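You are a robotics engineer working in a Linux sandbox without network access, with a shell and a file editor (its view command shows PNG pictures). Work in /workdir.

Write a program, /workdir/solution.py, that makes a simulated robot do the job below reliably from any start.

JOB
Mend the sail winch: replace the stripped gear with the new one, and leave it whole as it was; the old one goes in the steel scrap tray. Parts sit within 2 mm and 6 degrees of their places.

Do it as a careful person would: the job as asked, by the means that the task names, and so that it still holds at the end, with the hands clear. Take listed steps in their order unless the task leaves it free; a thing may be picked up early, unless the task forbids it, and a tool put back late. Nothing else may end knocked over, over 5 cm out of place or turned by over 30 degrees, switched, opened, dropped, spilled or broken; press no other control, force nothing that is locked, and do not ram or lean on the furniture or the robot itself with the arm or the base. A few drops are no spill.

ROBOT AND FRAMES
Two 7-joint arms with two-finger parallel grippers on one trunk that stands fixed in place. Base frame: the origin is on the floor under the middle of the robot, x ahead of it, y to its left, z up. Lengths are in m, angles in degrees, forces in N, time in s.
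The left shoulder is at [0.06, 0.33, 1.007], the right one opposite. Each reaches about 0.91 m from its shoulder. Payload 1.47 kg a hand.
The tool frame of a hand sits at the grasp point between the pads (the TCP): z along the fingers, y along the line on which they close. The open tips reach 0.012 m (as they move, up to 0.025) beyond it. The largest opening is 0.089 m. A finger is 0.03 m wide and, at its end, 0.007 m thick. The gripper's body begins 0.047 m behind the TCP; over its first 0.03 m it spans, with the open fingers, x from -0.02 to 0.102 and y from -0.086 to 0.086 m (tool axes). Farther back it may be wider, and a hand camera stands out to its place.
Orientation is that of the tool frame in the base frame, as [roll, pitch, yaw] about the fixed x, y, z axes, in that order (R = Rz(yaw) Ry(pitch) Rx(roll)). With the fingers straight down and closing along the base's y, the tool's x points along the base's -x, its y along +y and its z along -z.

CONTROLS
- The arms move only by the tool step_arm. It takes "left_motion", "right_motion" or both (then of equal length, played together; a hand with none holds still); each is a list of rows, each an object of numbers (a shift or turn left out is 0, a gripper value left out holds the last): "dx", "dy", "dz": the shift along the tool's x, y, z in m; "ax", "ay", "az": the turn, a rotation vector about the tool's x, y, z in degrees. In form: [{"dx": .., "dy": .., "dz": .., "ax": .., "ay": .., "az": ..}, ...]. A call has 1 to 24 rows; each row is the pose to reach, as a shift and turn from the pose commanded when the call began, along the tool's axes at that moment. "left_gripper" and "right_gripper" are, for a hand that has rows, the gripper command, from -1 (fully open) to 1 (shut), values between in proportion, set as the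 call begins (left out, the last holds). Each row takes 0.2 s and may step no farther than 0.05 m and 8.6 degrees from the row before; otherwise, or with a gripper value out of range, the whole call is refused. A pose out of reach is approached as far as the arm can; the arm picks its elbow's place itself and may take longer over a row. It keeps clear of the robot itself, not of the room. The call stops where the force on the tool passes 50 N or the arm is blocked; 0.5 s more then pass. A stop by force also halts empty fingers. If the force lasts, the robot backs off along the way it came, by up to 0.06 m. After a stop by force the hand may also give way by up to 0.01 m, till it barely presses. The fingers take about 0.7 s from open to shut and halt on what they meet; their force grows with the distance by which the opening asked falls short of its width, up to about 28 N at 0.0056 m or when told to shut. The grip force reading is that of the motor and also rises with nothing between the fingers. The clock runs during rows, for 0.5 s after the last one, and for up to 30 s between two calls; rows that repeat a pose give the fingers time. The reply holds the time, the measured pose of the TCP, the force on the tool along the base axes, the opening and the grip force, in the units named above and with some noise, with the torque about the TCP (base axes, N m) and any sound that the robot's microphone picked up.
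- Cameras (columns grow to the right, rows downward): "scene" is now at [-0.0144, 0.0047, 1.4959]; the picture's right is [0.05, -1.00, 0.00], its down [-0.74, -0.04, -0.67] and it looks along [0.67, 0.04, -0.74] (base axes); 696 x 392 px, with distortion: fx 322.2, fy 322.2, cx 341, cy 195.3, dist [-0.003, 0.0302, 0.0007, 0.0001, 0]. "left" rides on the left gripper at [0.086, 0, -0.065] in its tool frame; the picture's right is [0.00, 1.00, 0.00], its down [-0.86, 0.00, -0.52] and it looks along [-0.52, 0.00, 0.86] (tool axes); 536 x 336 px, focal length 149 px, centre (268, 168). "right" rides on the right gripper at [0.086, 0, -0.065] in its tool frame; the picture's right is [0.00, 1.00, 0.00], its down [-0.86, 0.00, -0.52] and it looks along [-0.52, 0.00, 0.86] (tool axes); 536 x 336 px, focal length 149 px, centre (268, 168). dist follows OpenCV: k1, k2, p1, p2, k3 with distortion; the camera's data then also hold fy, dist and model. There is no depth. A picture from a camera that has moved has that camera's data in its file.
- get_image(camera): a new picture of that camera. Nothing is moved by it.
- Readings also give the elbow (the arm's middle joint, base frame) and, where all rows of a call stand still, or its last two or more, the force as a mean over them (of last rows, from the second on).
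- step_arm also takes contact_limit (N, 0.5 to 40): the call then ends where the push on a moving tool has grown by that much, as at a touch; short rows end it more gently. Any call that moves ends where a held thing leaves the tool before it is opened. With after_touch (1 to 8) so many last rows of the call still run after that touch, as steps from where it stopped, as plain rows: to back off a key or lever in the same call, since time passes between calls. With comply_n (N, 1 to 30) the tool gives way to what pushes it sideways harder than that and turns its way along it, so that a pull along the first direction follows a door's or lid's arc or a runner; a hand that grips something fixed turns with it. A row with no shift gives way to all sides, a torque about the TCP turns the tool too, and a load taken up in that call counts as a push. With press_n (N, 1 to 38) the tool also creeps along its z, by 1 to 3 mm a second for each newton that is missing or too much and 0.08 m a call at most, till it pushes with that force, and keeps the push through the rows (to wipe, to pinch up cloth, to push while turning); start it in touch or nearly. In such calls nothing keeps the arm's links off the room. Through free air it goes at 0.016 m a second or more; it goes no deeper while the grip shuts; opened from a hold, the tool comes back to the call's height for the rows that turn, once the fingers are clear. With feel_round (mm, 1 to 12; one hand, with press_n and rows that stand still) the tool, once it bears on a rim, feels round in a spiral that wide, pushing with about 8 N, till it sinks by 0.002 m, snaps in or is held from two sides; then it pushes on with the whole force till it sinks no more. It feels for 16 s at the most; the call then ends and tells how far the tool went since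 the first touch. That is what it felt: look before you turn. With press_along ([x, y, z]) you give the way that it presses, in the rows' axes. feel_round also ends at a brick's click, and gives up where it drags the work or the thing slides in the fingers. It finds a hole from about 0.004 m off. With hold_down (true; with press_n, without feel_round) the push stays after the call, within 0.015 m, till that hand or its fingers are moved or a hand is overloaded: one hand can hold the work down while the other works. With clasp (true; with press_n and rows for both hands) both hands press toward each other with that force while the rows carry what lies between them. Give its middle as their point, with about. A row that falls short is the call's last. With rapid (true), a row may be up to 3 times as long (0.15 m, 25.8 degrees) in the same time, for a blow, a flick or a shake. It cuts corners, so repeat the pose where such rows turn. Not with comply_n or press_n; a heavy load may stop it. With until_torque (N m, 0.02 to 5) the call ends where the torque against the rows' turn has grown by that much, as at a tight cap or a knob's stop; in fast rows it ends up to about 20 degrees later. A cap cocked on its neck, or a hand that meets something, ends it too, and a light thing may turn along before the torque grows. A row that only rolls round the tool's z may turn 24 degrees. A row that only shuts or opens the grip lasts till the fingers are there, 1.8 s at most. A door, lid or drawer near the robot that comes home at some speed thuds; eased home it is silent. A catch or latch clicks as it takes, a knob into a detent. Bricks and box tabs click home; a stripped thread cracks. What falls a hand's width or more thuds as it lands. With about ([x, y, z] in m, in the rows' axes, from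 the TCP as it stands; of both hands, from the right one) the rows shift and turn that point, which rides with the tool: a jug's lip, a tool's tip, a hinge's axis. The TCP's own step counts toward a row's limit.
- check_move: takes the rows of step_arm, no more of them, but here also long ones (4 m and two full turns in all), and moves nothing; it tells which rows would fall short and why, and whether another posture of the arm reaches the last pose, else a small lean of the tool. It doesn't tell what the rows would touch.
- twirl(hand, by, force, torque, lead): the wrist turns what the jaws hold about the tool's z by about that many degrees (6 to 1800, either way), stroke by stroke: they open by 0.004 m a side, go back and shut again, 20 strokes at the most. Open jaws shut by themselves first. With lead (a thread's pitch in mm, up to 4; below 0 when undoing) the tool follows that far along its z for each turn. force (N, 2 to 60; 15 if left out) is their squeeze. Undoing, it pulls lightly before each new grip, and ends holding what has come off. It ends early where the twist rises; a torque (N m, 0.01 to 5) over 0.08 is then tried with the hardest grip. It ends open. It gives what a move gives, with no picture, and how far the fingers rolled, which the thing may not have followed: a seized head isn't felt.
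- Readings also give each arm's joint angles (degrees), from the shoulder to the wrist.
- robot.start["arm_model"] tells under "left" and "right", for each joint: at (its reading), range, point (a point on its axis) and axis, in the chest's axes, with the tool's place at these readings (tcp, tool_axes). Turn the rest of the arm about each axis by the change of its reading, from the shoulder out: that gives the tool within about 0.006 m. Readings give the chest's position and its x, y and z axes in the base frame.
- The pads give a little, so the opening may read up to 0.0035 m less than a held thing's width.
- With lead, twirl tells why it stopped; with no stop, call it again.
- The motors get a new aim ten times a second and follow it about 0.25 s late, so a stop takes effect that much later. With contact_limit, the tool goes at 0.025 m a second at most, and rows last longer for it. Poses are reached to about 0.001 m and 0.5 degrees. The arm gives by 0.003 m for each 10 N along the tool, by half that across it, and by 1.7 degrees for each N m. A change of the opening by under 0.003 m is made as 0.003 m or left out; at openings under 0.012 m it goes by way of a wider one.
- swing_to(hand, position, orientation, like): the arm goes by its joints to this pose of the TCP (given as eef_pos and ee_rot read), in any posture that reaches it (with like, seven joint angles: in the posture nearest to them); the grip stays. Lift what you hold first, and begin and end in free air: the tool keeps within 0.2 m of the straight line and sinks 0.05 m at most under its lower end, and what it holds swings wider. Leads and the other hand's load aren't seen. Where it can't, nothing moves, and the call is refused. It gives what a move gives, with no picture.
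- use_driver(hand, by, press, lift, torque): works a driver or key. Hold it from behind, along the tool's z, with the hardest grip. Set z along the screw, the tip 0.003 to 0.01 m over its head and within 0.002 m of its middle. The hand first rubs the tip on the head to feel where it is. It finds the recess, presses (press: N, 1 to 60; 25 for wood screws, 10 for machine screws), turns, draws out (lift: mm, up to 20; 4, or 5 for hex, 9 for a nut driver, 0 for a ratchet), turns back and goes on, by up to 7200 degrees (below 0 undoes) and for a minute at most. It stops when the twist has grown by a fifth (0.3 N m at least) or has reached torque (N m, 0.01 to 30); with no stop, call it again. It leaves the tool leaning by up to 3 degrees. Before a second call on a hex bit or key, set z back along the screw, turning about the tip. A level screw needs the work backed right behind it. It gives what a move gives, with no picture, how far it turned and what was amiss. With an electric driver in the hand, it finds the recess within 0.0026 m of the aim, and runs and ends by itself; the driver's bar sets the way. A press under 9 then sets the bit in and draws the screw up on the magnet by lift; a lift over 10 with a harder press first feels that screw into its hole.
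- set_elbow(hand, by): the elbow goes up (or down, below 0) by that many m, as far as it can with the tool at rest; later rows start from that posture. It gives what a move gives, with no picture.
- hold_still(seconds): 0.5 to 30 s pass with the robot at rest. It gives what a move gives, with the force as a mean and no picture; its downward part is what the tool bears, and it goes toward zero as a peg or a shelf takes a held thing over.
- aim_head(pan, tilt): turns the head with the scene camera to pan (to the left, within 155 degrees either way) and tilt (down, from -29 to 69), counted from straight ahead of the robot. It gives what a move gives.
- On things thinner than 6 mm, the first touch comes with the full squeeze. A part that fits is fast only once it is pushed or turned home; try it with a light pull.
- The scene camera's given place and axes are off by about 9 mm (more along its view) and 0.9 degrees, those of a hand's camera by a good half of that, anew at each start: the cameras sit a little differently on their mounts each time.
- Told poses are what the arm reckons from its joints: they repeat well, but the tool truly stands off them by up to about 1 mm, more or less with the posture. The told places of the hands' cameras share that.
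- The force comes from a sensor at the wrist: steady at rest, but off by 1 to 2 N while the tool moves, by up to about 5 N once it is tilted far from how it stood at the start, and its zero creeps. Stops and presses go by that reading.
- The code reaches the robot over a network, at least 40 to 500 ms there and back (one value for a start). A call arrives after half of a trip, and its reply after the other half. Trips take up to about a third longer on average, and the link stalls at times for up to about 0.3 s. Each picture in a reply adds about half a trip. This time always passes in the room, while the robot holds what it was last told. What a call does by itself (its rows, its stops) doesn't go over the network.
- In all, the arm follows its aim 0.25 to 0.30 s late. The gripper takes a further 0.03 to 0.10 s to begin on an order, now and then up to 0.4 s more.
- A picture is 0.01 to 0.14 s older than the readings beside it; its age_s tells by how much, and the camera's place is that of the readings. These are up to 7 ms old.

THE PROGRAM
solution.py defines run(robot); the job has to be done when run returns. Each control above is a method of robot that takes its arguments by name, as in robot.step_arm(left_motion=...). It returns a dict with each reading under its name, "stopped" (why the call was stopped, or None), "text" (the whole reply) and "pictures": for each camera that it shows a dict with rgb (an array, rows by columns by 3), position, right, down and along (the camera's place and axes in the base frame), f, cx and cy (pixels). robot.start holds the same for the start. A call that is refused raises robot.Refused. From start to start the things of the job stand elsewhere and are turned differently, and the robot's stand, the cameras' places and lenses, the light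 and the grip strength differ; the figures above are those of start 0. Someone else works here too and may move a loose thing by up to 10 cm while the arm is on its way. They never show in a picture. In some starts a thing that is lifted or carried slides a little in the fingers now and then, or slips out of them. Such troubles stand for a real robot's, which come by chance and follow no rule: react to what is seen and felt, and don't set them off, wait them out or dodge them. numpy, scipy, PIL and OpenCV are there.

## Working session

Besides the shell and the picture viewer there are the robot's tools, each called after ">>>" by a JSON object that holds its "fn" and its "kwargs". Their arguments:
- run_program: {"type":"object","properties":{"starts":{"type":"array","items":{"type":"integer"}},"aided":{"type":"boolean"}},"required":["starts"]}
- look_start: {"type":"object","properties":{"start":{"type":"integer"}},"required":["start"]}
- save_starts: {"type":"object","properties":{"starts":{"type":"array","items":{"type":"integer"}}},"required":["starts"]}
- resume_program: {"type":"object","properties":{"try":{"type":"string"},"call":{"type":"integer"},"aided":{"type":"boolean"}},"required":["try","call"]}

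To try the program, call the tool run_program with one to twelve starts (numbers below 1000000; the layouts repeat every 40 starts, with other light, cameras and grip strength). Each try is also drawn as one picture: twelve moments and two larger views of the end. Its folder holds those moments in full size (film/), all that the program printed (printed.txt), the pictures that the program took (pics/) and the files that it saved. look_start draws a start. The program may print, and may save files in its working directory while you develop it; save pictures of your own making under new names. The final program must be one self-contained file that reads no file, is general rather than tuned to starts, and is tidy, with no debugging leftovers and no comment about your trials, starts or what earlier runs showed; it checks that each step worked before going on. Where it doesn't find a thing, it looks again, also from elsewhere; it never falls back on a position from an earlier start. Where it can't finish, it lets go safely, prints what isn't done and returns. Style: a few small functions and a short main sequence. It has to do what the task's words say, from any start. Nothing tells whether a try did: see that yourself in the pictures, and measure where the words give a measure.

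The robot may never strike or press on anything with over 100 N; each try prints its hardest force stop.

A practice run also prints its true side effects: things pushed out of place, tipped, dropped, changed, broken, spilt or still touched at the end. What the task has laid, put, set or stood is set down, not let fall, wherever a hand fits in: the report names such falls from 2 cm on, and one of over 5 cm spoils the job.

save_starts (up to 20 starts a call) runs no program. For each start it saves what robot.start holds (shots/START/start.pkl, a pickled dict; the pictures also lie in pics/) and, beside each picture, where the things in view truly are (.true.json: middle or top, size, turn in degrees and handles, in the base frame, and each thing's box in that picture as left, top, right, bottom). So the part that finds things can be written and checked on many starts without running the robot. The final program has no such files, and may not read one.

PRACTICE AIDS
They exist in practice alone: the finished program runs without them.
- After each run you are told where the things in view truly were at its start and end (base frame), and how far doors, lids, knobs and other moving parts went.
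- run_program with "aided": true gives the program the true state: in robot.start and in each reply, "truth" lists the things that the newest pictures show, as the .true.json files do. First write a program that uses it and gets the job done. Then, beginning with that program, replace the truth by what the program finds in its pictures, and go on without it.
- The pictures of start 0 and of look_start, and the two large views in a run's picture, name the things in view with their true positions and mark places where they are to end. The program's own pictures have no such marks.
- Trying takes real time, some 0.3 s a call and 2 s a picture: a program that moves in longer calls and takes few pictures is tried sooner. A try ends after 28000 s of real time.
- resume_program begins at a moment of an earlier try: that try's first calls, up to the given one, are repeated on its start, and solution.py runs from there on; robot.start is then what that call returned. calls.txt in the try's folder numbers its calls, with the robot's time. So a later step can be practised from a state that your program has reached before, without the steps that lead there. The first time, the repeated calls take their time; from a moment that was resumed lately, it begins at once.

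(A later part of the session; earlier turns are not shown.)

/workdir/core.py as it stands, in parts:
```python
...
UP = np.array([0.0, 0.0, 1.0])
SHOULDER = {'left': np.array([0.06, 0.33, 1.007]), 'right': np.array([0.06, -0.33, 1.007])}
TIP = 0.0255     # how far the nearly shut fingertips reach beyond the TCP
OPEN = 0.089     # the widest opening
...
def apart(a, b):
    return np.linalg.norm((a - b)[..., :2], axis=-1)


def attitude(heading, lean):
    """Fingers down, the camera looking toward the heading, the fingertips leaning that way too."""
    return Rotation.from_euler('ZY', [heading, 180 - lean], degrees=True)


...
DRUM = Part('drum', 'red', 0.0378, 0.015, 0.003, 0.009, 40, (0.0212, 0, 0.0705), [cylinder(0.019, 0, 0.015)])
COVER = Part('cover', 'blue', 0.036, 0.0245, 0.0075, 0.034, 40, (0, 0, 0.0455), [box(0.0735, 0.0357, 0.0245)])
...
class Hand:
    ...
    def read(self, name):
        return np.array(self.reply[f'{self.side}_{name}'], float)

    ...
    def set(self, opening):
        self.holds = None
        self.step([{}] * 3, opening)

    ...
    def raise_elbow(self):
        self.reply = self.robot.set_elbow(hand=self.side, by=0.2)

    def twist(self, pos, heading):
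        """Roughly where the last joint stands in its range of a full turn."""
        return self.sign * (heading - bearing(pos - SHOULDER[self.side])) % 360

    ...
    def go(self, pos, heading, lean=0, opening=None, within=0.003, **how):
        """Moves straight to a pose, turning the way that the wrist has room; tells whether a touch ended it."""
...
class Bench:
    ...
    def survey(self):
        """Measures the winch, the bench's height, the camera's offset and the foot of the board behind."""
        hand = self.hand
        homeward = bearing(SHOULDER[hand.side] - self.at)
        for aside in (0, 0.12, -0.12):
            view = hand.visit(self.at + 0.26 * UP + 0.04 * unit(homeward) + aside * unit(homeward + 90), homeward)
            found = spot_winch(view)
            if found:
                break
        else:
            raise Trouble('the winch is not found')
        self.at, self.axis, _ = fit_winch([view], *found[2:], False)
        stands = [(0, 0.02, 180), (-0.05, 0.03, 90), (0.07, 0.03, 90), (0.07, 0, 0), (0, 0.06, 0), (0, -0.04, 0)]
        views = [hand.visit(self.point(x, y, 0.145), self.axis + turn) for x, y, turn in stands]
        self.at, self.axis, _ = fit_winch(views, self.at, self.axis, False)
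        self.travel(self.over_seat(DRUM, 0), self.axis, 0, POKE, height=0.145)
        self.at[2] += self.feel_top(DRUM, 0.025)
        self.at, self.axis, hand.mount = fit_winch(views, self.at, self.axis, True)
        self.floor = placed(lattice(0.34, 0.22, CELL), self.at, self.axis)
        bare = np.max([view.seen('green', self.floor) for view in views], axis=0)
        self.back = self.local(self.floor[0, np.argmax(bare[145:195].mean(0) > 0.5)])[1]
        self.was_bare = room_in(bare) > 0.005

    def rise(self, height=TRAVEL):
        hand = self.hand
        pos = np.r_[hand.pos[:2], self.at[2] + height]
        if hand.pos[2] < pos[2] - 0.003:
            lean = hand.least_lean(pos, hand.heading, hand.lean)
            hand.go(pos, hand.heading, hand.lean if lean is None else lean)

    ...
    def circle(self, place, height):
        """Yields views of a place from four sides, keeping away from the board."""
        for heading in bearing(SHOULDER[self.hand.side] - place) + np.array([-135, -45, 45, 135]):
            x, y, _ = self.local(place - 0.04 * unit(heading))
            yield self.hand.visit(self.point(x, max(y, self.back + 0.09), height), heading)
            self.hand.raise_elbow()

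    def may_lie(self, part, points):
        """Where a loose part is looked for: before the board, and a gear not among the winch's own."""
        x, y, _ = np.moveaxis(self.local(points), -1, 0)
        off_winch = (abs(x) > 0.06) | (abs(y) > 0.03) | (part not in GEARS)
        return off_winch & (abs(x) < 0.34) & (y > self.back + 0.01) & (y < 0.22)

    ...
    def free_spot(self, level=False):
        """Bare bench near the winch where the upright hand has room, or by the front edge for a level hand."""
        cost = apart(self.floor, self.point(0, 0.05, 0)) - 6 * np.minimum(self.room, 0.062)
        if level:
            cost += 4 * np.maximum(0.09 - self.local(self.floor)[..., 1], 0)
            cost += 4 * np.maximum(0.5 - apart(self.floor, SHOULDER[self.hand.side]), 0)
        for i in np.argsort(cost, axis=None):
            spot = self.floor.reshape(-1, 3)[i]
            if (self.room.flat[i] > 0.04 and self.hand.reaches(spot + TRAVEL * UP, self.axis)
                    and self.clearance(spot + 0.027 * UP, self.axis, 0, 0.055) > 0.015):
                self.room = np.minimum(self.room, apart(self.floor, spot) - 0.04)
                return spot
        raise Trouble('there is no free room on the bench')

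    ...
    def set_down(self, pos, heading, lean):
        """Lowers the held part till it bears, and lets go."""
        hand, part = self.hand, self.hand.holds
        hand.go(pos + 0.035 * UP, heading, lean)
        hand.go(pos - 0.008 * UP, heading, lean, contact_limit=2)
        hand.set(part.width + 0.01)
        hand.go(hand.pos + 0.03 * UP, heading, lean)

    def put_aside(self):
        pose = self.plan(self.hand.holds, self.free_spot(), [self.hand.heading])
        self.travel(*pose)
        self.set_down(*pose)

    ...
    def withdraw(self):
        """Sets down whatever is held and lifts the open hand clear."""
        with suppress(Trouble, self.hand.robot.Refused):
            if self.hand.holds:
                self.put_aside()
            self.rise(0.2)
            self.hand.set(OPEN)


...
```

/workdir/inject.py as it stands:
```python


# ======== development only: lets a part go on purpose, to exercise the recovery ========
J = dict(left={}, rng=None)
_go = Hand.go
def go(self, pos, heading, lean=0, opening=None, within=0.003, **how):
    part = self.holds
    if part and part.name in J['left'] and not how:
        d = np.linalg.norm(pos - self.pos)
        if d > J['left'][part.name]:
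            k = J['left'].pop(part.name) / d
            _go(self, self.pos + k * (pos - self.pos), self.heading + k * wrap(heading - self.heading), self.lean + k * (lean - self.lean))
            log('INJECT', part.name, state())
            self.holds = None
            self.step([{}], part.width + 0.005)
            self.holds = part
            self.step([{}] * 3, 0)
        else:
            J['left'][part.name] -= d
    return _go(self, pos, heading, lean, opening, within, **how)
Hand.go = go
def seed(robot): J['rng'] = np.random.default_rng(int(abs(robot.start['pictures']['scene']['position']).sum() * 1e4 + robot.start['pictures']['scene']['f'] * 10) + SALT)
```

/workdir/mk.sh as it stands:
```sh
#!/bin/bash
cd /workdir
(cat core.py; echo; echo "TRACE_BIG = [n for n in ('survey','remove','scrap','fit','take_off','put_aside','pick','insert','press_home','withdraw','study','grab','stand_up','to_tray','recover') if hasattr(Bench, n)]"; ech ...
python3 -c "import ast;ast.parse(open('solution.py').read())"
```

View /workdir/runs/030_start101/film.png

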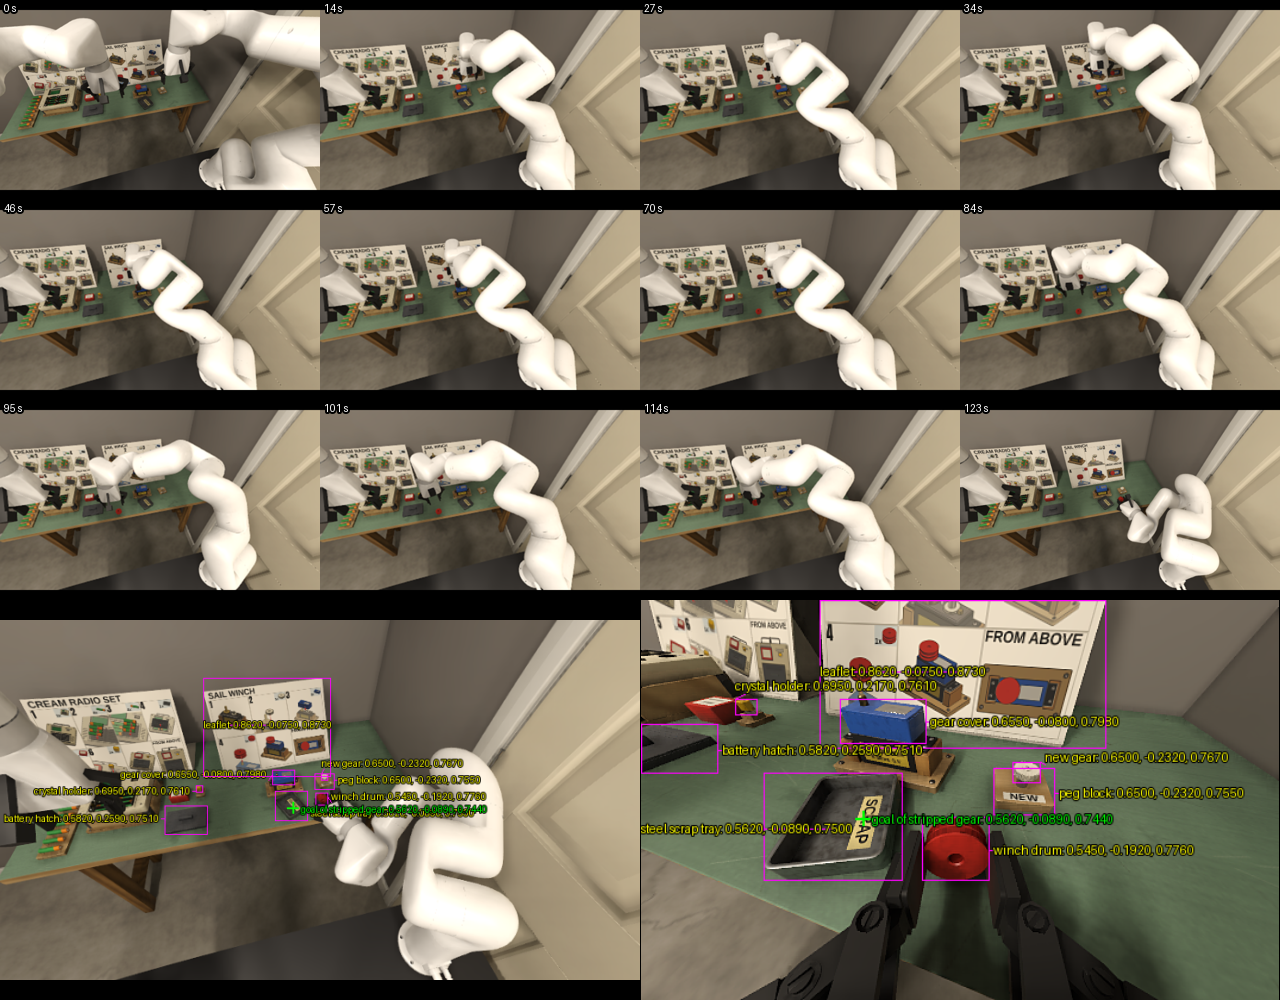

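```bash
cd /workdir && tail -12 runs/030_start101/calls.txt | cut -c1-200; grep -B3 -A5 'hardest at 50' runs/030_start136/log.txt | cut -c1-420
cat > solution.py <<'EOF'
import numpy as np
def run(robot):
    print(robot.start['right_elbow'], robot.start['right_eef_pos'], robot.start['right_joint angles'])
    for i in range(2):
        r = robot.set_elbow(hand='right', by=0.2)
        print(r['text'])
    r = robot.step_arm(right_motion=[{'dz': -0.01}, {'dz': -0.02}])
    print(r['text'])
EOF
```

```text
57 94.9 s set_elbow
58 101.0 s step_arm
59 102.8 s step_arm
60 108.2 s step_arm
61 109.3 s step_arm
62 111.0 s step_arm
63 112.8 s step_arm
64 114.2 s step_arm
65 117.0 s step_arm
66 118.0 s set_elbow
67 121.8 s step_arm
68 122.9 s step_arm
    < feel_top 0.0008 t=237 p=[-0.   0.1 96.3] h=0.0 l=-0.0 w=0.0141 F=[-0.1  0.3  1.6] e=[-0.24  1.21]
    . {'press_n': 8, 'comply_n': 2}   t=239 p=[ 0.2 -0.4 96. ] h=0.0 l=0.1 w=0.0141 F=[-1.6 -0.7  7.9] e=[-0.24  1.21]
    . {'press_n': 14, 'comply_n': 2}   t=241 p=[ 0.3 -0.3 95.8] h=0.0 l=-0.0 w=0.0141 F=[-0.7  0.  13.6] e=[-0.24  1.21]
    . {'press_n': 20, 'comply_n': 2} heard: snap stops so far: 1, the hardest at 50 N stopped in row 4 (right hand): the force on the tool passed its limit at 50 N (the readings are from after the stop); th t=242 p=[ 0.4 -1.1 95.4] h=0.0 l=-0.2 w=0.0141 F=[-0.1  0.   0.6] e=[-0.24  1.2 ]
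    . {} stops so far: 1, the hardest at 50 N  t=243 p=[ -0.3   0.8 109. ] h=0.0 l=-0.2 w=0.0141 F=[0.2 0.  0.2] e=[-0.25  1.21]
      . {'contact_limit': 2} stops so far: 1, the hardest at 50 N touch t=245 p=[ 0.8 -0.8 95.3] h=0.0 l=0.4 w=0.0141 F=[-0.3 -0.2  1.1] e=[-0.24  1.2 ]
    < feel_top -0.0002 t=245 p=[ 0.8 -0.8 95.3] h=0.0 l=0.4 w=0.0141 F=[-0.3 -0.2  1.1] e=[-0.24  1.2 ]
  < press_home True t=245 p=[ 0.8 -0.8 95.3] h=0.0 l=0.4 w=0.0141 F=[-0.3 -0.2  1.1] e=[-0.24  1.2 ]
< fit None t=245 p=[ 0.8 -0.8 95.3] h=0.0 l=0.4 w=0.0141 F=[-0.3 -0.2  1.1] e=[-0.24  1.2 ]
> fit (drum)
  > pick (drum)
    . {} stops so far: 1, the hardest at 50 N  t=246 p=[ -0.4  -1.  125.4] h=0.0 l=-0.2 w=0.0141 F=[0.  0.3 0.5] e=[-0.25  1.21]
    . {} stops so far: 1, the hardest at 50 N  t=249 p=[  0.2  39.9 219.2] h=90.0 l=0.4 w=0.0889 F=[-0.3 -0.3  0.2] e=[-0.28  1.25]
    look 28
    < find ([ 0.569  -0.0958  0.7398], 5.9919) 
        err [ 2.2  4.  -0.2] -90.0 tilt 0
    < plan ([ 0.569  -0.0958  0.7683], 359.9962, 0) 
    . {} stops so far: 1, the hardest at 50 N  t=254 p=[ 32.1  82.4 133.2] h=-104.9 l=0.3 w=0.0521 F=[-0.2 -0.2  0.6] e=[-0.31  1.25]
    . {} stops so far: 1, the hardest at 50 N  t=255 p=[ 34.1  86.2 125.2] h=-89.9 l=-0.1 w=0.0521 F=[ 0.  -0.1  0.4] e=[-0.32  1.25]
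    look 29
    < find ([ 0.5732 -0.0978  0.7398], 123.9305) 
        err [ 0.2 -0.2 -0.2] 27.9 tilt 0
    < plan ([ 0.5732 -0.0978  0.7683], 359.9962, 0) 
    . {'contact_limit': 4} stops so far: 1, the hardest at 50 N  t=259 p=[32.3 82.3 58.1] h=-90.0 l=-0.1 w=0.0521 F=[0.  0.2 0.3] e=[-0.32  1.22]
    look 30
    < find ([ 0.5734 -0.0976  0.7398], 270.3585) 
        err [ 0.4 -0.4 -0.2] 174.4 tilt 0
    < plan ([ 0.5734 -0.0976  0.7683], 359.9962, 0) 
    . {'contact_limit': 4} stops so far: 1, the hardest at 50 N  t=260 p=[32.1 81.4 59.3] h=-90.0 l=0.3 w=0.0521 F=[0.  0.2 0.9] e=[-0.31  1.22]
    look 31
    < find ([ 0.5731 -0.0973  0.7398], 120.2624) 
        err [ 0.7 -0.1 -0.2] 24.3 tilt 0
    < plan ([ 0.5731 -0.0973  0.7683], 359.9962, 0) 
      . {'contact_limit': 4} stops so far: 1, the hardest at 50 N  t=262 p=[33.4 82.7 27.8] h=-90.0 l=-0.1 w=0.0521 F=[-0.1  0.   0.4] e=[-0.31  1.21]
      . {} stops so far: 1, the hardest at 50 N  t=263 p=[32.1 81.9 28.4] h=-90.0 l=-0.1 w=0.0521 F=[0.  0.  0.4] e=[-0.31  1.21]
      . {} stops so far: 1, the hardest at 50 N  t=264 p=[33.6 82.3 29.4] h=-90.0 l=-0.2 w=0.0521 F=[-0.1  0.   0.1] e=[-0.31  1.21]
      . {} stops so far: 1, the hardest at 50 N  t=265 p=[31.7 82.2 28.1] h=-90.0 l=0.4 w=0.0521 F=[-0.2 -0.1  0.5] e=[-0.31  1.21]
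      . {} stops so far: 1, the hardest at 50 N  t=266 p=[33.1 82.1 28.2] h=-90.0 l=-0.1 w=0.0521 F=[-0.1  0.   0.6] e=[-0.31  1.21]
        . {} stops so far: 1, the hardest at 50 N  t=268 p=[33.2 82.2 28.2] h=-90.0 l=-0.1 w=0.0376 F=[ 0.  -0.3  0.4] e=[-0.31  1.21]
      < grip True t=268 p=[33.2 82.2 28.2] h=-90.0 l=-0.1 w=0.0376 F=[ 0.  -0.3  0.4] e=[-0.31  1.21]
      . {'contact_limit': 15} stops so far: 1, the hardest at 50 N  t=269 p=[33.6 82.3 53.4] h=-90.0 l=-0.2 w=0.0376 F=[-0.2 -0.1  0.2] e=[-0.31  1.22]
    < seize True t=269 p=[33.6 82.3 53.4] h=-90.0 l=-0.2 w=0.0376 F=[-0.2 -0.1  0.2] e=[-0.31  1.22]
  < pick 89.9962 t=269 p=[33.6 82.3 53.4] h=-90.0 l=-0.2 w=0.0376 F=[-0.2 -0.1  0.2] e=[-0.31  1.22]
  > insert (drum, 89.9962)
    . {} stops so far: 1, the hardest at 50 N  t=271 p=[ 32.7  82.5 125.8] h=-90.1 l=-0.1 w=0.0376 F=[ 0.2 -0.1  1. ] e=[-0.32  1.24]
    . {} stops so far: 1, the hardest at 50 N  t=276 p=[ 26.   32.2 125.4] h=104.8 l=-0.4 w=0.0376 F=[ 0.2 -0.3  0.1] e=[-0.26  1.23]
    . {} stops so far: 1, the hardest at 50 N  t=279 p=[ 21.7   0.1 124.1] h=-0.1 l=0.4 w=0.0376 F=[0.2 0.1 0.2] e=[-0.23  1.2 ]
    . {} stops so far: 1, the hardest at 50 N  t=280 p=[ 20.8  -0.4 114.2] h=0.0 l=-0.1 w=0.0376 F=[0.  0.1 0.3] e=[-0.23  1.2 ]
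    . {'contact_limit': 3} stops so far: 1, the hardest at 50 N touch t=281 p=[ 21.9   0.2 105.9] h=0.0 l=-0.2 w=0.0376 F=[-0.6 -0.2  0.7] e=[-0.23  1.2 ]
    . {'press_n': 4, 'feel_round': 4} the right tool went since the first touch: [-0.0002, 0.0006, -0.0055] stops so far: 1, the hardest at 50 N stopped in row 3 (right hand): it sank and bears again, or is held from two sides; the commanded pose is now the measure t=285 p=[ 22.4   0.4 100.6] h=-0.1 l=-0.2 w=0.0376 F=[-0.3 -0.2  0.8] e=[-0.23  1.2 ]
  < insert True t=285 p=[ 22.4   0.4 100.6] h=-0.1 l=-0.2 w=0.0376 F=[-0.3 -0.2  0.8] e=[-0.23  1.2 ]
  > press_home (drum)
    . {} stops so far: 1, the hardest at 50 N  t=286 p=[ 22.4   0.4 100.6] h=-0.1 l=-0.2 w=0.0498 F=[-0.1 -0.2  0.5] e=[-0.23  1.2 ]
    . {} stops so far: 1, the hardest at 50 N  t=287 p=[ 20.6  -0.8 125.2] h=-0.1 l=-0.2 w=0.0498 F=[-0.2 -0.2  0.9] e=[-0.23  1.2 ]
    . {} stops so far: 1, the hardest at 50 N  t=288 p=[ 21.6   0.3 124.8] h=-0.1 l=0.3 w=0.0137 F=[-0.3 -0.3  0.5] e=[-0.23  1.21]
      . {'contact_limit': 2} stops so far: 1, the hardest at 50 N touch t=289 p=[ 21.4  -0.2 111.9] h=-0.1 l=-0.2 w=0.0137 F=[ 0.  -0.2  1.1] e=[-0.23  1.2 ]
    < feel_top 0.0009 t=289 p=[ 21.4  -0.2 111.9] h=-0.1 l=-0.2 w=0.0137 F=[ 0.  -0.2  1.1] e=[-0.23  1.2 ]
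    . {'press_n': 8, 'comply_n': 2} stops so far: 1, the hardest at 50 N  t=291 p=[ 21.4  -0.4 111.7] h=-0.1 l=-0.1 w=0.0137 F=[-2.1 -1.5  8.7] e=[-0.23  1.2 ]
    . {'press_n': 14, 'comply_n': 2} stops so far: 1, the hardest at 50 N  t=293 p=[ 21.2  -0.4 111.6] h=-0.1 l=0.2 w=0.0137 F=[-2.3 -1.1 13.3] e=[-0.23  1.2 ]
    . {'press_n': 20, 'comply_n': 2} stops so far: 1, the hardest at 50 N  t=295 p=[ 21.2  -0.4 111.5] h=-0.1 l=0.1 w=0.0137 F=[-2.  -1.  20.3] e=[-0.23  1.2 ]
    . {'press_n': 28, 'comply_n': 2} heard: snap stops so far: 1, the hardest at 50 N  t=297 p=[ 21.   -0.3 110.6] h=-0.1 l=0.0 w=0.0141 F=[-1.8 -1.3 26.7] e=[-0.23  1.2 ]
    . {} stops so far: 1, the hardest at 50 N  t=298 p=[ 21.    1.4 110.9] h=-0.1 l=-0.1 w=0.0144 F=[5.  1.3 8.2] e=[-0.23  1.2 ]
    . {} stops so far: 1, the hardest at 50 N  t=298 p=[ 19.8   4.5 116.6] h=0.4 l=-0.5 w=0.0137 F=[-0.1 -0.2 -0.1] e=[-0.23  1.2 ]
    . {} stops so far: 1, the hardest at 50 N  t=299 p=[ 20.7  -0.7 125.9] h=-0.1 l=-0.1 w=0.0137 F=[ 0.  -0.1  0.4] e=[-0.23  1.2 ]
      . {'contact_limit': 2} stops so far: 1, the hardest at 50 N touch t=301 p=[ 21.9  -0.1 110.8] h=-0.1 l=0.2 w=0.0137 F=[-0.7 -0.3  1.5] e=[-0.23  1.2 ]
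    < feel_top -0.0002 t=301 p=[ 21.9  -0.1 110.8] h=-0.1 l=0.2 w=0.0137 F=[-0.7 -0.3  1.5] e=[-0.23  1.2 ]
  < press_home True t=301 p=[ 21.9  -0.1 110.8] h=-0.1 l=0.2 w=0.0137 F=[-0.7 -0.3  1.5] e=[-0.23  1.2 ]
< fit None t=301 p=[ 21.9  -0.1 110.8] h=-0.1 l=0.2 w=0.0137 F=[-0.7 -0.3  1.5] e=[-0.23  1.2 ]
> scrap (False)
  . {} stops so far: 1, the hardest at 50 N  t=302 p=[ 21.4   0.2 124.8] h=-0.1 l=-0.1 w=0.0137 F=[-0.4 -0.2  0.4] e=[-0.23  1.2 ]
  . {} stops so far: 1, the hardest at 50 N  t=305 p=[ -0.5  39.9 220.4] h=90.0 l=-0.3 w=0.0889 F=[ 0.  -0.1  0.5] e=[-0.27  1.26]
  look 32
  < tray ([0.6753 0.0319 0.7438], True) 
< scrap None t=305 p=[ -0.5  39.9 220.4] h=90.0 l=-0.3 w=0.0889 F=[ 0.  -0.1  0.5] e=[-0.27  1.26]
> withdraw ()
  . {} stops so far: 1, the hardest at 50 N  t=307 p=[ -0.1  39.9 220.3] h=89.9 l=-0.2 w=0.0889 F=[ 0.  -0.2  0.5] e=[-0.27  1.25]
< withdraw None t=307 p=[ -0.1  39.9 220.3] h=89.9 l=-0.2 w=0.0889 F=[ 0.  -0.2  0.5] e=[-0.27  1.25]
END t=307 p=[ -0.1  39.9 220.3] h=89.9 l=-0.2 w=0.0889 F=[ 0.  -0.2  0.5] e=[-0.27  1.25]
```

>>> {"fn": "resume_program", "kwargs": {"try": "030_start101", "call": 67}}

```text
start 101: the program ran to its end; ended at 126 s after 3 calls; force stops 0; side effects: sw drum is still touched; picture: runs/031_start101/film.png
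truly, at the start (base frame, m): new gear middle [0.65, -0.232, 0.767], turned -80.0 degrees; gear cover middle [0.655, -0.08, 0.798], turned -90.0 degrees; winch drum middle [0.655, -0.059, 0.818], turned -90.0 degrees; steel scrap tray top [0.562, -0.089, 0.744], turned -156.0 degrees; steel scrap tray middle [0.562, -0.089, 0.75], turned -156.0 degrees; peg block middle [0.65, -0.232, 0.755], turned -80.0 degrees; battery hatch middle [0.582, 0.259, 0.751], turned -90.0 degrees
truly, at the end (base frame, m): new gear middle [0.65, -0.232, 0.767], turned -80.0 degrees; gear cover middle [0.655, -0.08, 0.798], turned -90.0 degrees; winch drum middle [0.529, -0.199, 0.777], turned -148.0 degrees; steel scrap tray top [0.562, -0.089, 0.744], turned -156.0 degrees; steel scrap tray middle [0.562, -0.089, 0.75], turned -156.0 degrees; peg block middle [0.65, -0.232, 0.755], turned -80.0 degrees; leaflet middle [0.862, -0.075, 0.873], turned -88.0 degrees; battery hatch middle [0.582, 0.259, 0.751], turned -90.0 degrees
eft_joint angles: [32.8, -39.7, -13.6, 124.7, -8.8, 94.1, -158.5]
left_elbow: [-0.0579, 0.4201, 1.265]
right_eef_pos: [0.5239, -0.2021, 0.7789]
right_ee_rot: [176.3, -75.6, 19.4]
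right_ft_force: [0.5, 0.4, -0.4]
right_torque: [0.0, -0.05, -0.03]
right_gripper_width: 0.0381
right_finger_force: 27.9
right_joint angles: [-18.4, 67.1, 30.3, 143.6, -11.2, -94.6, -34.5]
right_elbow: [0.341, -0.3961, 1.0788]
right hand out of reach, approached as far as the arm can: row 1
the right forearm leant on something, up to 16 N
chest position: [-0.0, -0.0003, 1.007]
chest axes: [[1.0, 0.0, 0.0], [0.0, 1.0, 0.0], [0.0, 0.0, 1.0]]
head pan, tilt: [-13.8, 50.3]
stops so far: 1
time: 124.2
left_eef_pos: [0.33, 0.2798, 1.1195]
left_ee_rot: [179.9, 0.1, 179.9]
left_ft_force: [0.0, 0.3, -0.2]
left_torque: [-0.05, 0.0, 0.01]
left_gripper_width: 0.0887
left_finger_force: 0.0
left_joint angles: [32.8, -39.7, -13.6, 124.7, -8.8, 94.1, -158.5]
left_elbow: [-0.0579, 0.4201, 1.265]
right_eef_pos: [0.5238, -0.2022, 0.7789]
right_ee_rot: [176.4, -75.6, 19.3]
right_ft_force: [0.4, 0.1, -0.5]
right_torque: [0.01, -0.05, 0.01]
right_gripper_width: 0.0381
right_finger_force: 27.6
right_joint angles: [-18.5, 67.1, 30.3, 143.7, -11.2, -94.6, -34.6]
right_elbow: [0.341, -0.3961, 1.0788]
right hand out of reach, approached as far as the arm can: row 1
chest position: [-0.0, -0.0003, 1.007]
chest axes: [[1.0, 0.0, 0.0], [0.0, 1.0, 0.0], [0.0, 0.0, 1.0]]
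head pan, tilt: [-13.8, 50.3]
stops so far: 1
time: 125.6
left_eef_pos: [0.3299, 0.2796, 1.1195]
left_ee_rot: [179.9, 0.1, 179.9]
left_ft_force: [0.0, 0.3, 0.1]
left_torque: [-0.05, 0.01, 0.0]
left_gripper_width: 0.0887
left_finger_force: 0.1
left_joint angles: [32.8, -39.7, -13.6, 124.7, -8.7, 94.1, -158.5]
left_elbow: [-0.0579, 0.4201, 1.265]
right_eef_pos: [0.5088, -0.2052, 0.7818]
right_ee_rot: [176.3, -75.5, 19.5]
right_ft_force: [0.6, 0.3, -0.4]
right_torque: [0.0, -0.04, -0.02]
right_gripper_width: 0.0381
right_finger_force: 28.0
right_joint angles: [-28.2, 72.8, 37.8, 147.0, -15.0, -94.7, -46.1]
right_elbow: [0.3331, -0.4401, 1.054]
right joints allow a turn about the tool's z of: [130.0, -130.0]
the right forearm leant on something, up to 28 N
chest position: [-0.0001, -0.0002, 1.007]
chest axes: [[1.0, -0.0001, 0.0001], [0.0001, 1.0, -0.0002], [-0.0001, 0.0002, 1.0]]
head pan, tilt: [-13.8, 50.3]
stops so far: 2
stopped in row 2 (right hand): the arm was blocked (forearm on something outside); the commanded pose is now the measured one
```

```bash
cd /workdir && cp core.py core_v3.py && python3 - <<'EOF'
s = open('core.py').read()
s = s.replace("""    def twist(self, pos, heading):""", """    def tilt(self, lean):
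        \"\"\"Leans the hand where it is, by stages, so that the elbow stays up and does not swing out.\"\"\"
        pos, heading = self.pos, self.heading
        for angle in np.linspace(self.lean, lean, 4):
            self.go(pos, heading, angle)
            self.raise_elbow()

    def twist(self, pos, heading):""")
s = s.replace("""            self.hand.raise_elbow()
            self.set_down(spot - attitude(heading, lean).apply(TIP * UP) + 0.008 * UP, heading, lean)
            self.rise()
            for rest in (0.6, 0.3, 0):
                self.hand.go(self.hand.pos, heading, rest * lean)
                self.hand.raise_elbow()
""", """            self.hand.tilt(lean)
            self.set_down(spot - attitude(heading, lean).apply(TIP * UP) + 0.008 * UP, heading, lean)
            self.rise()
            self.hand.tilt(0)
""")
s = s.replace("np.maximum(0.5 - apart(self.floor, SHOULDER[self.hand.side]), 0)", "np.maximum(0.6 - apart(self.floor, SHOULDER[self.hand.side]), 0)")
s = s.replace("""        with suppress(Trouble, self.hand.robot.Refused):
            if self.hand.holds:
                self.put_aside()
            self.rise(0.2)
            self.hand.set(OPEN)
""", """        hand = self.hand
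        for attempt in range(3):
            with suppress(Trouble, hand.robot.Refused):
                if attempt:
                    hand.raise_elbow()
                if hand.holds and attempt < 2:
                    self.put_aside()
                elif hand.holds:
                    self.set_down(np.r_[hand.pos[:2], self.at[2] + TIP], hand.heading, hand.lean)
                self.rise(0.2)
                hand.set(OPEN)
                return
""")
open('core.py', 'w').write(s)
EOF
diff core_v3.py core.py
cat > x7.py <<'EOF'
SALT = 6
_main = run
def run(robot):
    seed(robot); rng = J['rng']
    J['left'] = {(DRUM, COVER)[rng.integers(2)].name: rng.uniform(0.07, 0.12)}
    _main(robot)
EOF
./mk.sh && cat inject.py x7.py >> solution.py && python3 -c "import ast;ast.parse(open('solution.py').read())" && echo ok
```

```text
378a379,385
>     def tilt(self, lean):
>         """Leans the hand where it is, by stages, so that the elbow stays up and does not swing out."""
>         pos, heading = self.pos, self.heading
>         for angle in np.linspace(self.lean, lean, 4):
>             self.go(pos, heading, angle)
>             self.raise_elbow()
> 
612c619
<             cost += 4 * np.maximum(0.5 - apart(self.floor, SHOULDER[self.hand.side]), 0)
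---
>             cost += 4 * np.maximum(0.6 - apart(self.floor, SHOULDER[self.hand.side]), 0)
719c726
<             self.hand.raise_elbow()
---
>             self.hand.tilt(lean)
722,724c729
<             for rest in (0.6, 0.3, 0):
<                 self.hand.go(self.hand.pos, heading, rest * lean)
<                 self.hand.raise_elbow()
---
>             self.hand.tilt(0)
806,810c811,822
<         with suppress(Trouble, self.hand.robot.Refused):
<             if self.hand.holds:
<                 self.put_aside()
<             self.rise(0.2)
<             self.hand.set(OPEN)
---
>         hand = self.hand
>         for attempt in range(3):
>             with suppress(Trouble, hand.robot.Refused):
>                 if attempt:
>                     hand.raise_elbow()
>                 if hand.holds and attempt < 2:
>                     self.put_aside()
>                 elif hand.holds:
>                     self.set_down(np.r_[hand.pos[:2], self.at[2] + TIP], hand.heading, hand.lean)
>                 self.rise(0.2)
>                 hand.set(OPEN)
>                 return
ok
```

>>> {"fn": "run_program", "kwargs": {"starts": [101,137,139,102,106,110,113,118,121,125,128,132], "aided": true}}

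```text
start 101: the program ran to its end; ended at 260 s after 150 calls; force stops 0; side effects: none; picture: runs/032_start101/film.png
truly, at the start (base frame, m): new gear middle [0.65, -0.232, 0.767], turned -80.0 degrees; gear cover middle [0.655, -0.08, 0.798], turned -90.0 degrees; winch drum middle [0.655, -0.059, 0.818], turned -90.0 degrees; steel scrap tray top [0.562, -0.089, 0.744], turned -156.0 degrees; steel scrap tray middle [0.562, -0.089, 0.75], turned -156.0 degrees; peg block middle [0.65, -0.232, 0.755], turned -80.0 degrees; battery hatch middle [0.582, 0.259, 0.751], turned -90.0 degrees
truly, at the end (base frame, m): new gear middle [0.65, -0.232, 0.767], turned -80.0 degrees; gear cover middle [0.561, -0.191, 0.752], turned 105.0 degrees; winch drum middle [0.569, 0.029, 0.747], turned -90.0 degrees; stripped gear middle [0.655, -0.077, 0.796], turned -90.0 degrees; steel scrap tray top [0.562, -0.089, 0.744], turned -156.0 degrees; steel scrap tray middle [0.562, -0.089, 0.75], turned -156.0 degrees; peg block middle [0.651, -0.232, 0.755], turned -80.0 degrees; leaflet middle [0.862, -0.075, 0.873], turned -88.0 degrees; battery hatch middle [0.582, 0.259, 0.751], turned -90.0 degrees
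Stopped: the arm was stopped: stopped in row 1 (right hand): the arm was blocked; the commanded pose is now the measured one. Not done: take off the cover, scrap the stripped gear, fit the new gear, refit the cover, refit the drum, check the tray.

start 137: the program ran to its end; ended at 134 s after 76 calls; force stops 0; side effects: none; picture: runs/032_start137/film.png
truly, at the start (base frame, m): new gear middle [0.612, -0.137, 0.767], turned -107.0 degrees; gear cover middle [0.705, -0.08, 0.798], turned -90.0 degrees; winch drum middle [0.705, -0.059, 0.818], turned -90.0 degrees; steel scrap tray top [0.725, 0.08, 0.744], turned -90.0 degrees; peg block middle [0.612, -0.137, 0.755], turned -107.0 degrees; battery hatch middle [0.632, 0.259, 0.751], turned -90.0 degrees
truly, at the end (base frame, m): new gear middle [0.612, -0.137, 0.767], turned -107.0 degrees; gear cover middle [0.146, 0.126, 0.058], turned -97.0 degrees; winch drum middle [0.597, -0.038, 0.747], turned -90.0 degrees; stripped gear middle [0.705, -0.077, 0.796], turned -90.0 degrees; steel scrap tray top [0.725, 0.08, 0.744], turned -90.0 degrees; peg block middle [0.612, -0.137, 0.755], turned -107.0 degrees; steel scrap tray middle [0.725, 0.08, 0.75], turned -90.0 degrees; leaflet middle [0.92, -0.147, 0.873], turned -89.0 degrees; crystal holder middle [0.745, 0.217, 0.761], turned -90.0 degrees; crystal block middle [0.745, 0.217, 0.748], turned -90.0 degrees; battery hatch middle [0.632, 0.259, 0.751], turned -90.0 degrees
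Stopped: the cover is lost. Not done: take off the cover, scrap the stripped gear, fit the new gear, refit the cover, refit the drum, check the tray.

start 139: the program ran to its end; ended at 215 s after 133 calls; force stops 0; side effects: none; picture: runs/032_start139/film.png
truly, at the start (base frame, m): new gear middle [0.726, 0.204, 0.767], turned -70.0 degrees; gear cover middle [0.626, 0.3, 0.798], turned -45.0 degrees; winch drum middle [0.611, 0.315, 0.818], turned -45.0 degrees; steel scrap tray top [0.574, 0.218, 0.744], turned 77.0 degrees; battery hatch middle [0.335, 0.489, 0.751], turned -45.0 degrees; crystal holder middle [0.444, 0.539, 0.761], turned -45.0 degrees; crystal block middle [0.444, 0.539, 0.748], turned -45.0 degrees; radio module middle [0.393, 0.583, 0.754], turned -45.0 degrees; cream radio set middle [0.28, 0.711, 0.787], turned -45.0 degrees; steel scrap tray middle [0.574, 0.218, 0.75], turned 77.0 degrees
truly, at the end (base frame, m): new gear middle [0.726, 0.204, 0.767], turned -70.0 degrees; gear cover middle [0.651, 0.131, 0.777], turned 113.0 degrees; winch drum middle [0.489, 0.304, 0.747], turned -45.0 degrees; stripped gear middle [0.624, 0.303, 0.796], turned -47.0 degrees; steel scrap tray top [0.574, 0.218, 0.744], turned 77.0 degrees; steel scrap tray middle [0.574, 0.218, 0.75], turned 77.0 degrees; peg block middle [0.726, 0.204, 0.755], turned -70.0 degrees; door middle [0.475, -0.546, 0.999], turned to 0.0 degrees (shut 0.0, open 100.0); leaflet middle [0.795, 0.456, 0.873], turned -46.0 degrees; crystal block middle [0.444, 0.539, 0.748], turned -45.0 degrees; battery hatch middle [0.335, 0.489, 0.751], turned -45.0 degrees
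truly, parts that move: door turns from 0 (shut) to 100 (open) degrees: 0 at the start, 0 to 0 on the way, 0 at the end
Stopped: the cover is lost. Not done: take off the cover, scrap the stripped gear, fit the new gear, refit the cover, refit the drum, check the tray.

start 102: the program ran to its end; ended at 347 s after 242 calls; force stops 0; side effects: none; picture: runs/032_start102/film.png
truly, at the start (base frame, m): new gear middle [0.627, -0.278, 0.767], turned -83.0 degrees; gear cover middle [0.655, -0.08, 0.798], turned -90.0 degrees; winch drum middle [0.655, -0.059, 0.818], turned -90.0 degrees; steel scrap tray top [0.675, 0.08, 0.744], turned -90.0 degrees; battery hatch middle [0.582, 0.259, 0.751], turned -90.0 degrees; crystal holder middle [0.695, 0.217, 0.761], turned -90.0 degrees; steel scrap tray middle [0.675, 0.08, 0.75], turned -90.0 degrees; crystal block middle [0.695, 0.217, 0.748], turned -90.0 degrees; radio module middle [0.69, 0.285, 0.754], turned -90.0 degrees; peg block middle [0.627, -0.278, 0.755], turned -83.0 degrees
truly, at the end (base frame, m): new gear middle [0.655, -0.077, 0.796], turned -82.0 degrees; gear cover middle [0.655, -0.08, 0.798], turned -90.0 degrees; winch drum middle [0.655, -0.059, 0.818], turned -89.0 degrees; stripped gear middle [0.675, 0.081, 0.751], turned 30.0 degrees; steel scrap tray top [0.675, 0.08, 0.744], turned -90.0 degrees; steel scrap tray middle [0.675, 0.08, 0.75], turned -90.0 degrees; leaflet middle [0.865, -0.025, 0.873], turned -100.0 degrees; peg block middle [0.627, -0.278, 0.755], turned -83.0 degrees; crystal holder middle [0.695, 0.217, 0.761], turned -90.0 degrees; crystal block middle [0.695, 0.217, 0.748], turned -90.0 degrees; battery hatch middle [0.582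, 0.259, 0.751], turned -90.0 degrees; radio module middle [0.69, 0.285, 0.754], turned -90.0 degrees

start 106: the program ran to its end; ended at 91 s after 57 calls; force stops 0; side effects: sw drum on the floor; picture: runs/032_start106/film.png
truly, at the start (base frame, m): new gear middle [0.701, -0.411, 0.767], turned -66.0 degrees; gear cover middle [0.705, -0.23, 0.798], turned -90.0 degrees; winch drum middle [0.705, -0.209, 0.818], turned -90.0 degrees; steel scrap tray top [0.725, -0.07, 0.744], turned -90.0 degrees; battery hatch middle [0.632, 0.109, 0.751], turned -90.0 degrees
truly, at the end (base frame, m): new gear middle [0.701, -0.411, 0.767], turned -66.0 degrees; gear cover middle [0.705, -0.23, 0.798], turned -90.0 degrees; winch drum middle [0.906, -0.266, 0.007], turned -125.0 degrees; steel scrap tray top [0.725, -0.07, 0.744], turned -90.0 degrees; peg block middle [0.701, -0.411, 0.755], turned -66.0 degrees; leaflet middle [0.913, -0.318, 0.873], turned -98.0 degrees; steel scrap tray middle [0.725, -0.07, 0.75], turned -90.0 degrees; crystal holder middle [0.745, 0.067, 0.761], turned -90.0 degrees; crystal block middle [0.745, 0.067, 0.748], turned -90.0 degrees; battery hatch middle [0.632, 0.109, 0.751], turned -90.0 degrees
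Stopped: the drum is lost. Not done: take off the drum, take off the cover, scrap the stripped gear, fit the new gear, refit the cover, refit the drum, check the tray.

start 110: the program ran to its end; ended at 353 s after 203 calls; force stops 0; side effects: none; picture: runs/032_start110/film.png
truly, at the start (base frame, m): new gear middle [0.571, -0.102, 0.767], turned -92.0 degrees; gear cover middle [0.655, -0.08, 0.798], turned -90.0 degrees; winch drum middle [0.655, -0.059, 0.818], turned -90.0 degrees; steel scrap tray top [0.675, 0.08, 0.744], turned -90.0 degrees; peg block middle [0.571, -0.102, 0.755], turned -92.0 degrees; battery hatch middle [0.582, 0.259, 0.751], turned -90.0 degrees
truly, at the end (base frame, m): new gear middle [0.655, -0.077, 0.796], turned -138.0 degrees; gear cover middle [0.655, -0.08, 0.798], turned -90.0 degrees; winch drum middle [0.655, -0.059, 0.818], turned -91.0 degrees; stripped gear middle [0.676, 0.082, 0.751], turned 30.0 degrees; steel scrap tray top [0.675, 0.08, 0.744], turned -90.0 degrees; peg block middle [0.57, -0.103, 0.755], turned -92.0 degrees; steel scrap tray middle [0.675, 0.08, 0.75], turned -90.0 degrees; leaflet middle [0.874, -0.153, 0.873], turned -83.0 degrees; crystal holder middle [0.695, 0.217, 0.761], turned -90.0 degrees; crystal block middle [0.695, 0.217, 0.748], turned -90.0 degrees; battery hatch middle [0.582, 0.259, 0.751], turned -90.0 degrees; radio module middle [0.69, 0.285, 0.754], turned -90.0 degrees

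start 113: the program ran to its end; ended at 425 s after 289 calls; force stops 0; side effects: none; picture: runs/032_start113/film.png
truly, at the start (base frame, m): new gear middle [0.592, -0.373, 0.767], turned -114.0 degrees; gear cover middle [0.655, -0.23, 0.798], turned -90.0 degrees; winch drum middle [0.655, -0.209, 0.818], turned -90.0 degrees; steel scrap tray top [0.571, -0.234, 0.744], turned -97.0 degrees; battery hatch middle [0.582, 0.109, 0.751], turned -90.0 degrees; crystal holder middle [0.695, 0.067, 0.761], turned -90.0 degrees; peg block middle [0.592, -0.373, 0.755], turned -114.0 degrees; crystal block middle [0.695, 0.067, 0.748], turned -90.0 degrees; radio module middle [0.69, 0.135, 0.754], turned -90.0 degrees; steel scrap tray middle [0.571, -0.234, 0.75], turned -97.0 degrees
truly, at the end (base frame, m): new gear middle [0.655, -0.227, 0.796], turned -114.0 degrees; gear cover middle [0.655, -0.23, 0.798], turned -90.0 degrees; winch drum middle [0.655, -0.209, 0.818], turned -90.0 degrees; stripped gear middle [0.571, -0.234, 0.751], turned 165.0 degrees; steel scrap tray top [0.571, -0.234, 0.744], turned -97.0 degrees; steel scrap tray middle [0.571, -0.234, 0.75], turned -97.0 degrees; peg block middle [0.592, -0.373, 0.755], turned -114.0 degrees; leaflet middle [0.84, -0.328, 0.873], turned -87.0 degrees; crystal holder middle [0.695, 0.067, 0.761], turned -90.0 degrees; crystal block middle [0.695, 0.067, 0.748], turned -90.0 degrees; battery hatch middle [0.582, 0.109, 0.751], turned -90.0 degrees; radio module middle [0.69, 0.135, 0.754], turned -90.0 degrees

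start 118: the program ran to its end; ended at 440 s after 292 calls; force stops 0; side effects: none; picture: runs/032_start118/film.png
truly, at the start (base frame, m): new gear middle [0.627, -0.146, 0.767], turned -113.0 degrees; gear cover middle [0.655, -0.03, 0.798], turned -90.0 degrees; winch drum middle [0.655, -0.009, 0.818], turned -90.0 degrees; steel scrap tray top [0.633, 0.082, 0.744], turned -172.0 degrees; battery hatch middle [0.582, 0.309, 0.751], turned -90.0 degrees; steel scrap tray middle [0.633, 0.082, 0.75], turned -172.0 degrees; crystal holder middle [0.695, 0.267, 0.761], turned -90.0 degrees; crystal block middle [0.695, 0.267, 0.748], turned -90.0 degrees; radio module middle [0.69, 0.335, 0.754], turned -90.0 degrees
truly, at the end (base frame, m): new gear middle [0.655, -0.027, 0.796], turned -81.0 degrees; gear cover middle [0.655, -0.03, 0.798], turned -90.0 degrees; winch drum middle [0.655, -0.009, 0.818], turned -90.0 degrees; stripped gear middle [0.633, 0.082, 0.751], turned -28.0 degrees; steel scrap tray top [0.633, 0.082, 0.744], turned -172.0 degrees; steel scrap tray middle [0.633, 0.082, 0.75], turned -172.0 degrees; peg block middle [0.627, -0.147, 0.755], turned -113.0 degrees; leaflet middle [0.889, 0.052, 0.873], turned -90.0 degrees; crystal holder middle [0.695, 0.267, 0.761], turned -90.0 degrees; crystal block middle [0.695, 0.267, 0.748], turned -90.0 degrees; battery hatch middle [0.582, 0.309, 0.751], turned -90.0 degrees; radio module middle [0.69, 0.335, 0.754], turned -90.0 degrees

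start 121: the program ran to its end; ended at 777 s after 514 calls; force stops 0; side effects: none; picture: runs/032_start121/film.png
truly, at the start (base frame, m): new gear middle [0.667, -0.246, 0.767], turned -59.0 degrees; gear cover middle [0.705, -0.08, 0.798], turned -90.0 degrees; winch drum middle [0.705, -0.059, 0.818], turned -90.0 degrees; steel scrap tray top [0.725, 0.08, 0.744], turned -90.0 degrees; battery hatch middle [0.632, 0.259, 0.751], turned -90.0 degrees; crystal holder middle [0.745, 0.217, 0.761], turned -90.0 degrees; steel scrap tray middle [0.725, 0.08, 0.75], turned -90.0 degrees; crystal block middle [0.745, 0.217, 0.748], turned -90.0 degrees; peg block middle [0.667, -0.246, 0.755], turned -59.0 degrees; radio module middle [0.74, 0.285, 0.754], turned -90.0 degrees
truly, at the end (base frame, m): new gear middle [0.705, -0.077, 0.796], turned -60.0 degrees; gear cover middle [0.705, -0.08, 0.798], turned -90.0 degrees; winch drum middle [0.705, -0.059, 0.818], turned -86.0 degrees; stripped gear middle [0.73, 0.081, 0.751], turned -4.0 degrees; steel scrap tray top [0.726, 0.08, 0.744], turned -90.0 degrees; leaflet middle [0.893, -0.146, 0.873], turned -93.0 degrees; peg block middle [0.668, -0.246, 0.755], turned -59.0 degrees; steel scrap tray middle [0.726, 0.08, 0.75], turned -90.0 degrees; crystal holder middle [0.745, 0.217, 0.761], turned -90.0 degrees; crystal block middle [0.745, 0.217, 0.748], turned -90.0 degrees; battery hatch middle [0.632, 0.259, 0.751], turned -90.0 degrees; radio module middle [0.74, 0.285, 0.754], turned -90.0 degrees

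start 125: the program ran to its end; ended at 314 s after 207 calls; force stops 0; side effects: none; picture: runs/032_start125/film.png
truly, at the start (base frame, m): new gear middle [0.636, -0.343, 0.767], turned -102.0 degrees; gear cover middle [0.655, -0.18, 0.798], turned -90.0 degrees; winch drum middle [0.655, -0.159, 0.818], turned -90.0 degrees; steel scrap tray top [0.557, -0.183, 0.744], turned 112.0 degrees; peg block middle [0.636, -0.343, 0.755], turned -102.0 degrees; battery hatch middle [0.582, 0.159, 0.751], turned -90.0 degrees; steel scrap tray middle [0.557, -0.183, 0.75], turned 112.0 degrees; crystal holder middle [0.695, 0.117, 0.761], turned -90.0 degrees; crystal block middle [0.695, 0.117, 0.748], turned -90.0 degrees; radio module middle [0.69, 0.185, 0.754], turned -90.0 degrees
truly, at the end (base frame, m): new gear middle [0.655, -0.177, 0.796], turned -103.0 degrees; gear cover middle [0.655, -0.18, 0.798], turned -90.0 degrees; winch drum middle [0.655, -0.159, 0.818], turned -90.0 degrees; stripped gear middle [0.557, -0.184, 0.751], turned -90.0 degrees; steel scrap tray top [0.557, -0.183, 0.744], turned 112.0 degrees; steel scrap tray middle [0.557, -0.183, 0.75], turned 112.0 degrees; leaflet middle [0.847, -0.131, 0.873], turned -95.0 degrees; peg block middle [0.636, -0.343, 0.755], turned -102.0 degrees; crystal holder middle [0.695, 0.117, 0.761], turned -90.0 degrees; crystal block middle [0.695, 0.117, 0.748], turned -90.0 degrees; battery hatch middle [0.582, 0.159, 0.751], turned -90.0 degrees; radio module middle [0.69, 0.185, 0.754], turned -90.0 degrees

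start 128: the program ran to its end; ended at 436 s after 289 calls; force stops 0; side effects: none; picture: runs/032_start128/film.png
truly, at the start (base frame, m): new gear middle [0.648, 0.279, 0.767], turned -17.0 degrees; gear cover middle [0.52, 0.406, 0.798], turned -45.0 degrees; winch drum middle [0.505, 0.421, 0.818], turned -45.0 degrees; steel scrap tray top [0.439, 0.489, 0.744], turned -121.0 degrees; steel scrap tray middle [0.439, 0.489, 0.75], turned -121.0 degrees; crystal holder middle [0.338, 0.645, 0.761], turned -45.0 degrees; leaflet middle [0.722, 0.496, 0.873], turned -47.0 degrees; crystal block middle [0.338, 0.645, 0.748], turned -45.0 degrees; battery hatch middle [0.229, 0.595, 0.751], turned -45.0 degrees; radio module middle [0.287, 0.689, 0.754], turned -45.0 degrees; peg block middle [0.648, 0.279, 0.755], turned -17.0 degrees
truly, at the end (base frame, m): gear cover middle [0.52, 0.406, 0.798], turned -45.0 degrees; winch drum middle [0.505, 0.421, 0.818], turned -35.0 degrees; stripped gear middle [0.438, 0.488, 0.751], turned 101.0 degrees; steel scrap tray top [0.439, 0.489, 0.744], turned -121.0 degrees; door middle [0.369, -0.44, 0.999], turned to 0.0 degrees (shut 0.0, open 100.0); steel scrap tray middle [0.439, 0.489, 0.75], turned -121.0 degrees; peg block middle [0.648, 0.279, 0.755], turned -17.0 degrees; leaflet middle [0.722, 0.496, 0.873], turned -47.0 degrees; crystal holder middle [0.338, 0.645, 0.761], turned -45.0 degrees; crystal block middle [0.338, 0.645, 0.748], turned -45.0 degrees; battery hatch middle [0.229, 0.595, 0.751], turned -45.0 degrees; radio module middle [0.287, 0.689, 0.754], turned -45.0 degrees
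truly, parts that move: door turns from 0 (shut) to 100 (open) degrees: 0 at the start, 0 to 0 on the way, 0 at the end

start 132: the program ran to its end; ended at 343 s after 200 calls; force stops 0; side effects: none; picture: runs/032_start132/film.png
truly, at the start (base frame, m): new gear middle [0.59, -0.3, 0.767], turned -63.0 degrees; gear cover middle [0.655, -0.13, 0.798], turned -90.0 degrees; winch drum middle [0.655, -0.109, 0.818], turned -90.0 degrees; steel scrap tray top [0.565, -0.135, 0.744], turned -9.0 degrees; steel scrap tray middle [0.565, -0.135, 0.75], turned -9.0 degrees; battery hatch middle [0.582, 0.209, 0.751], turned -90.0 degrees; peg block middle [0.59, -0.3, 0.755], turned -63.0 degrees; crystal holder middle [0.695, 0.167, 0.761], turned -90.0 degrees; crystal block middle [0.695, 0.167, 0.748], turned -90.0 degrees
truly, at the end (base frame, m): new gear middle [0.655, -0.127, 0.796], turned -64.0 degrees; gear cover middle [0.655, -0.13, 0.798], turned -90.0 degrees; winch drum middle [0.655, -0.109, 0.818], turned 2.0 degrees; stripped gear middle [0.566, -0.135, 0.751], turned 178.0 degrees; steel scrap tray top [0.565, -0.135, 0.744], turned -9.0 degrees; steel scrap tray middle [0.565, -0.135, 0.75], turned -9.0 degrees; peg block middle [0.592, -0.3, 0.755], turned -63.0 degrees; leaflet middle [0.874, -0.061, 0.873], turned -97.0 degrees; crystal holder middle [0.695, 0.167, 0.761], turned -90.0 degrees; crystal block middle [0.695, 0.167, 0.748], turned -90.0 degrees; battery hatch middle [0.582, 0.209, 0.751], turned -90.0 degrees; radio module middle [0.69, 0.235, 0.754], turned -90.0 degrees
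```

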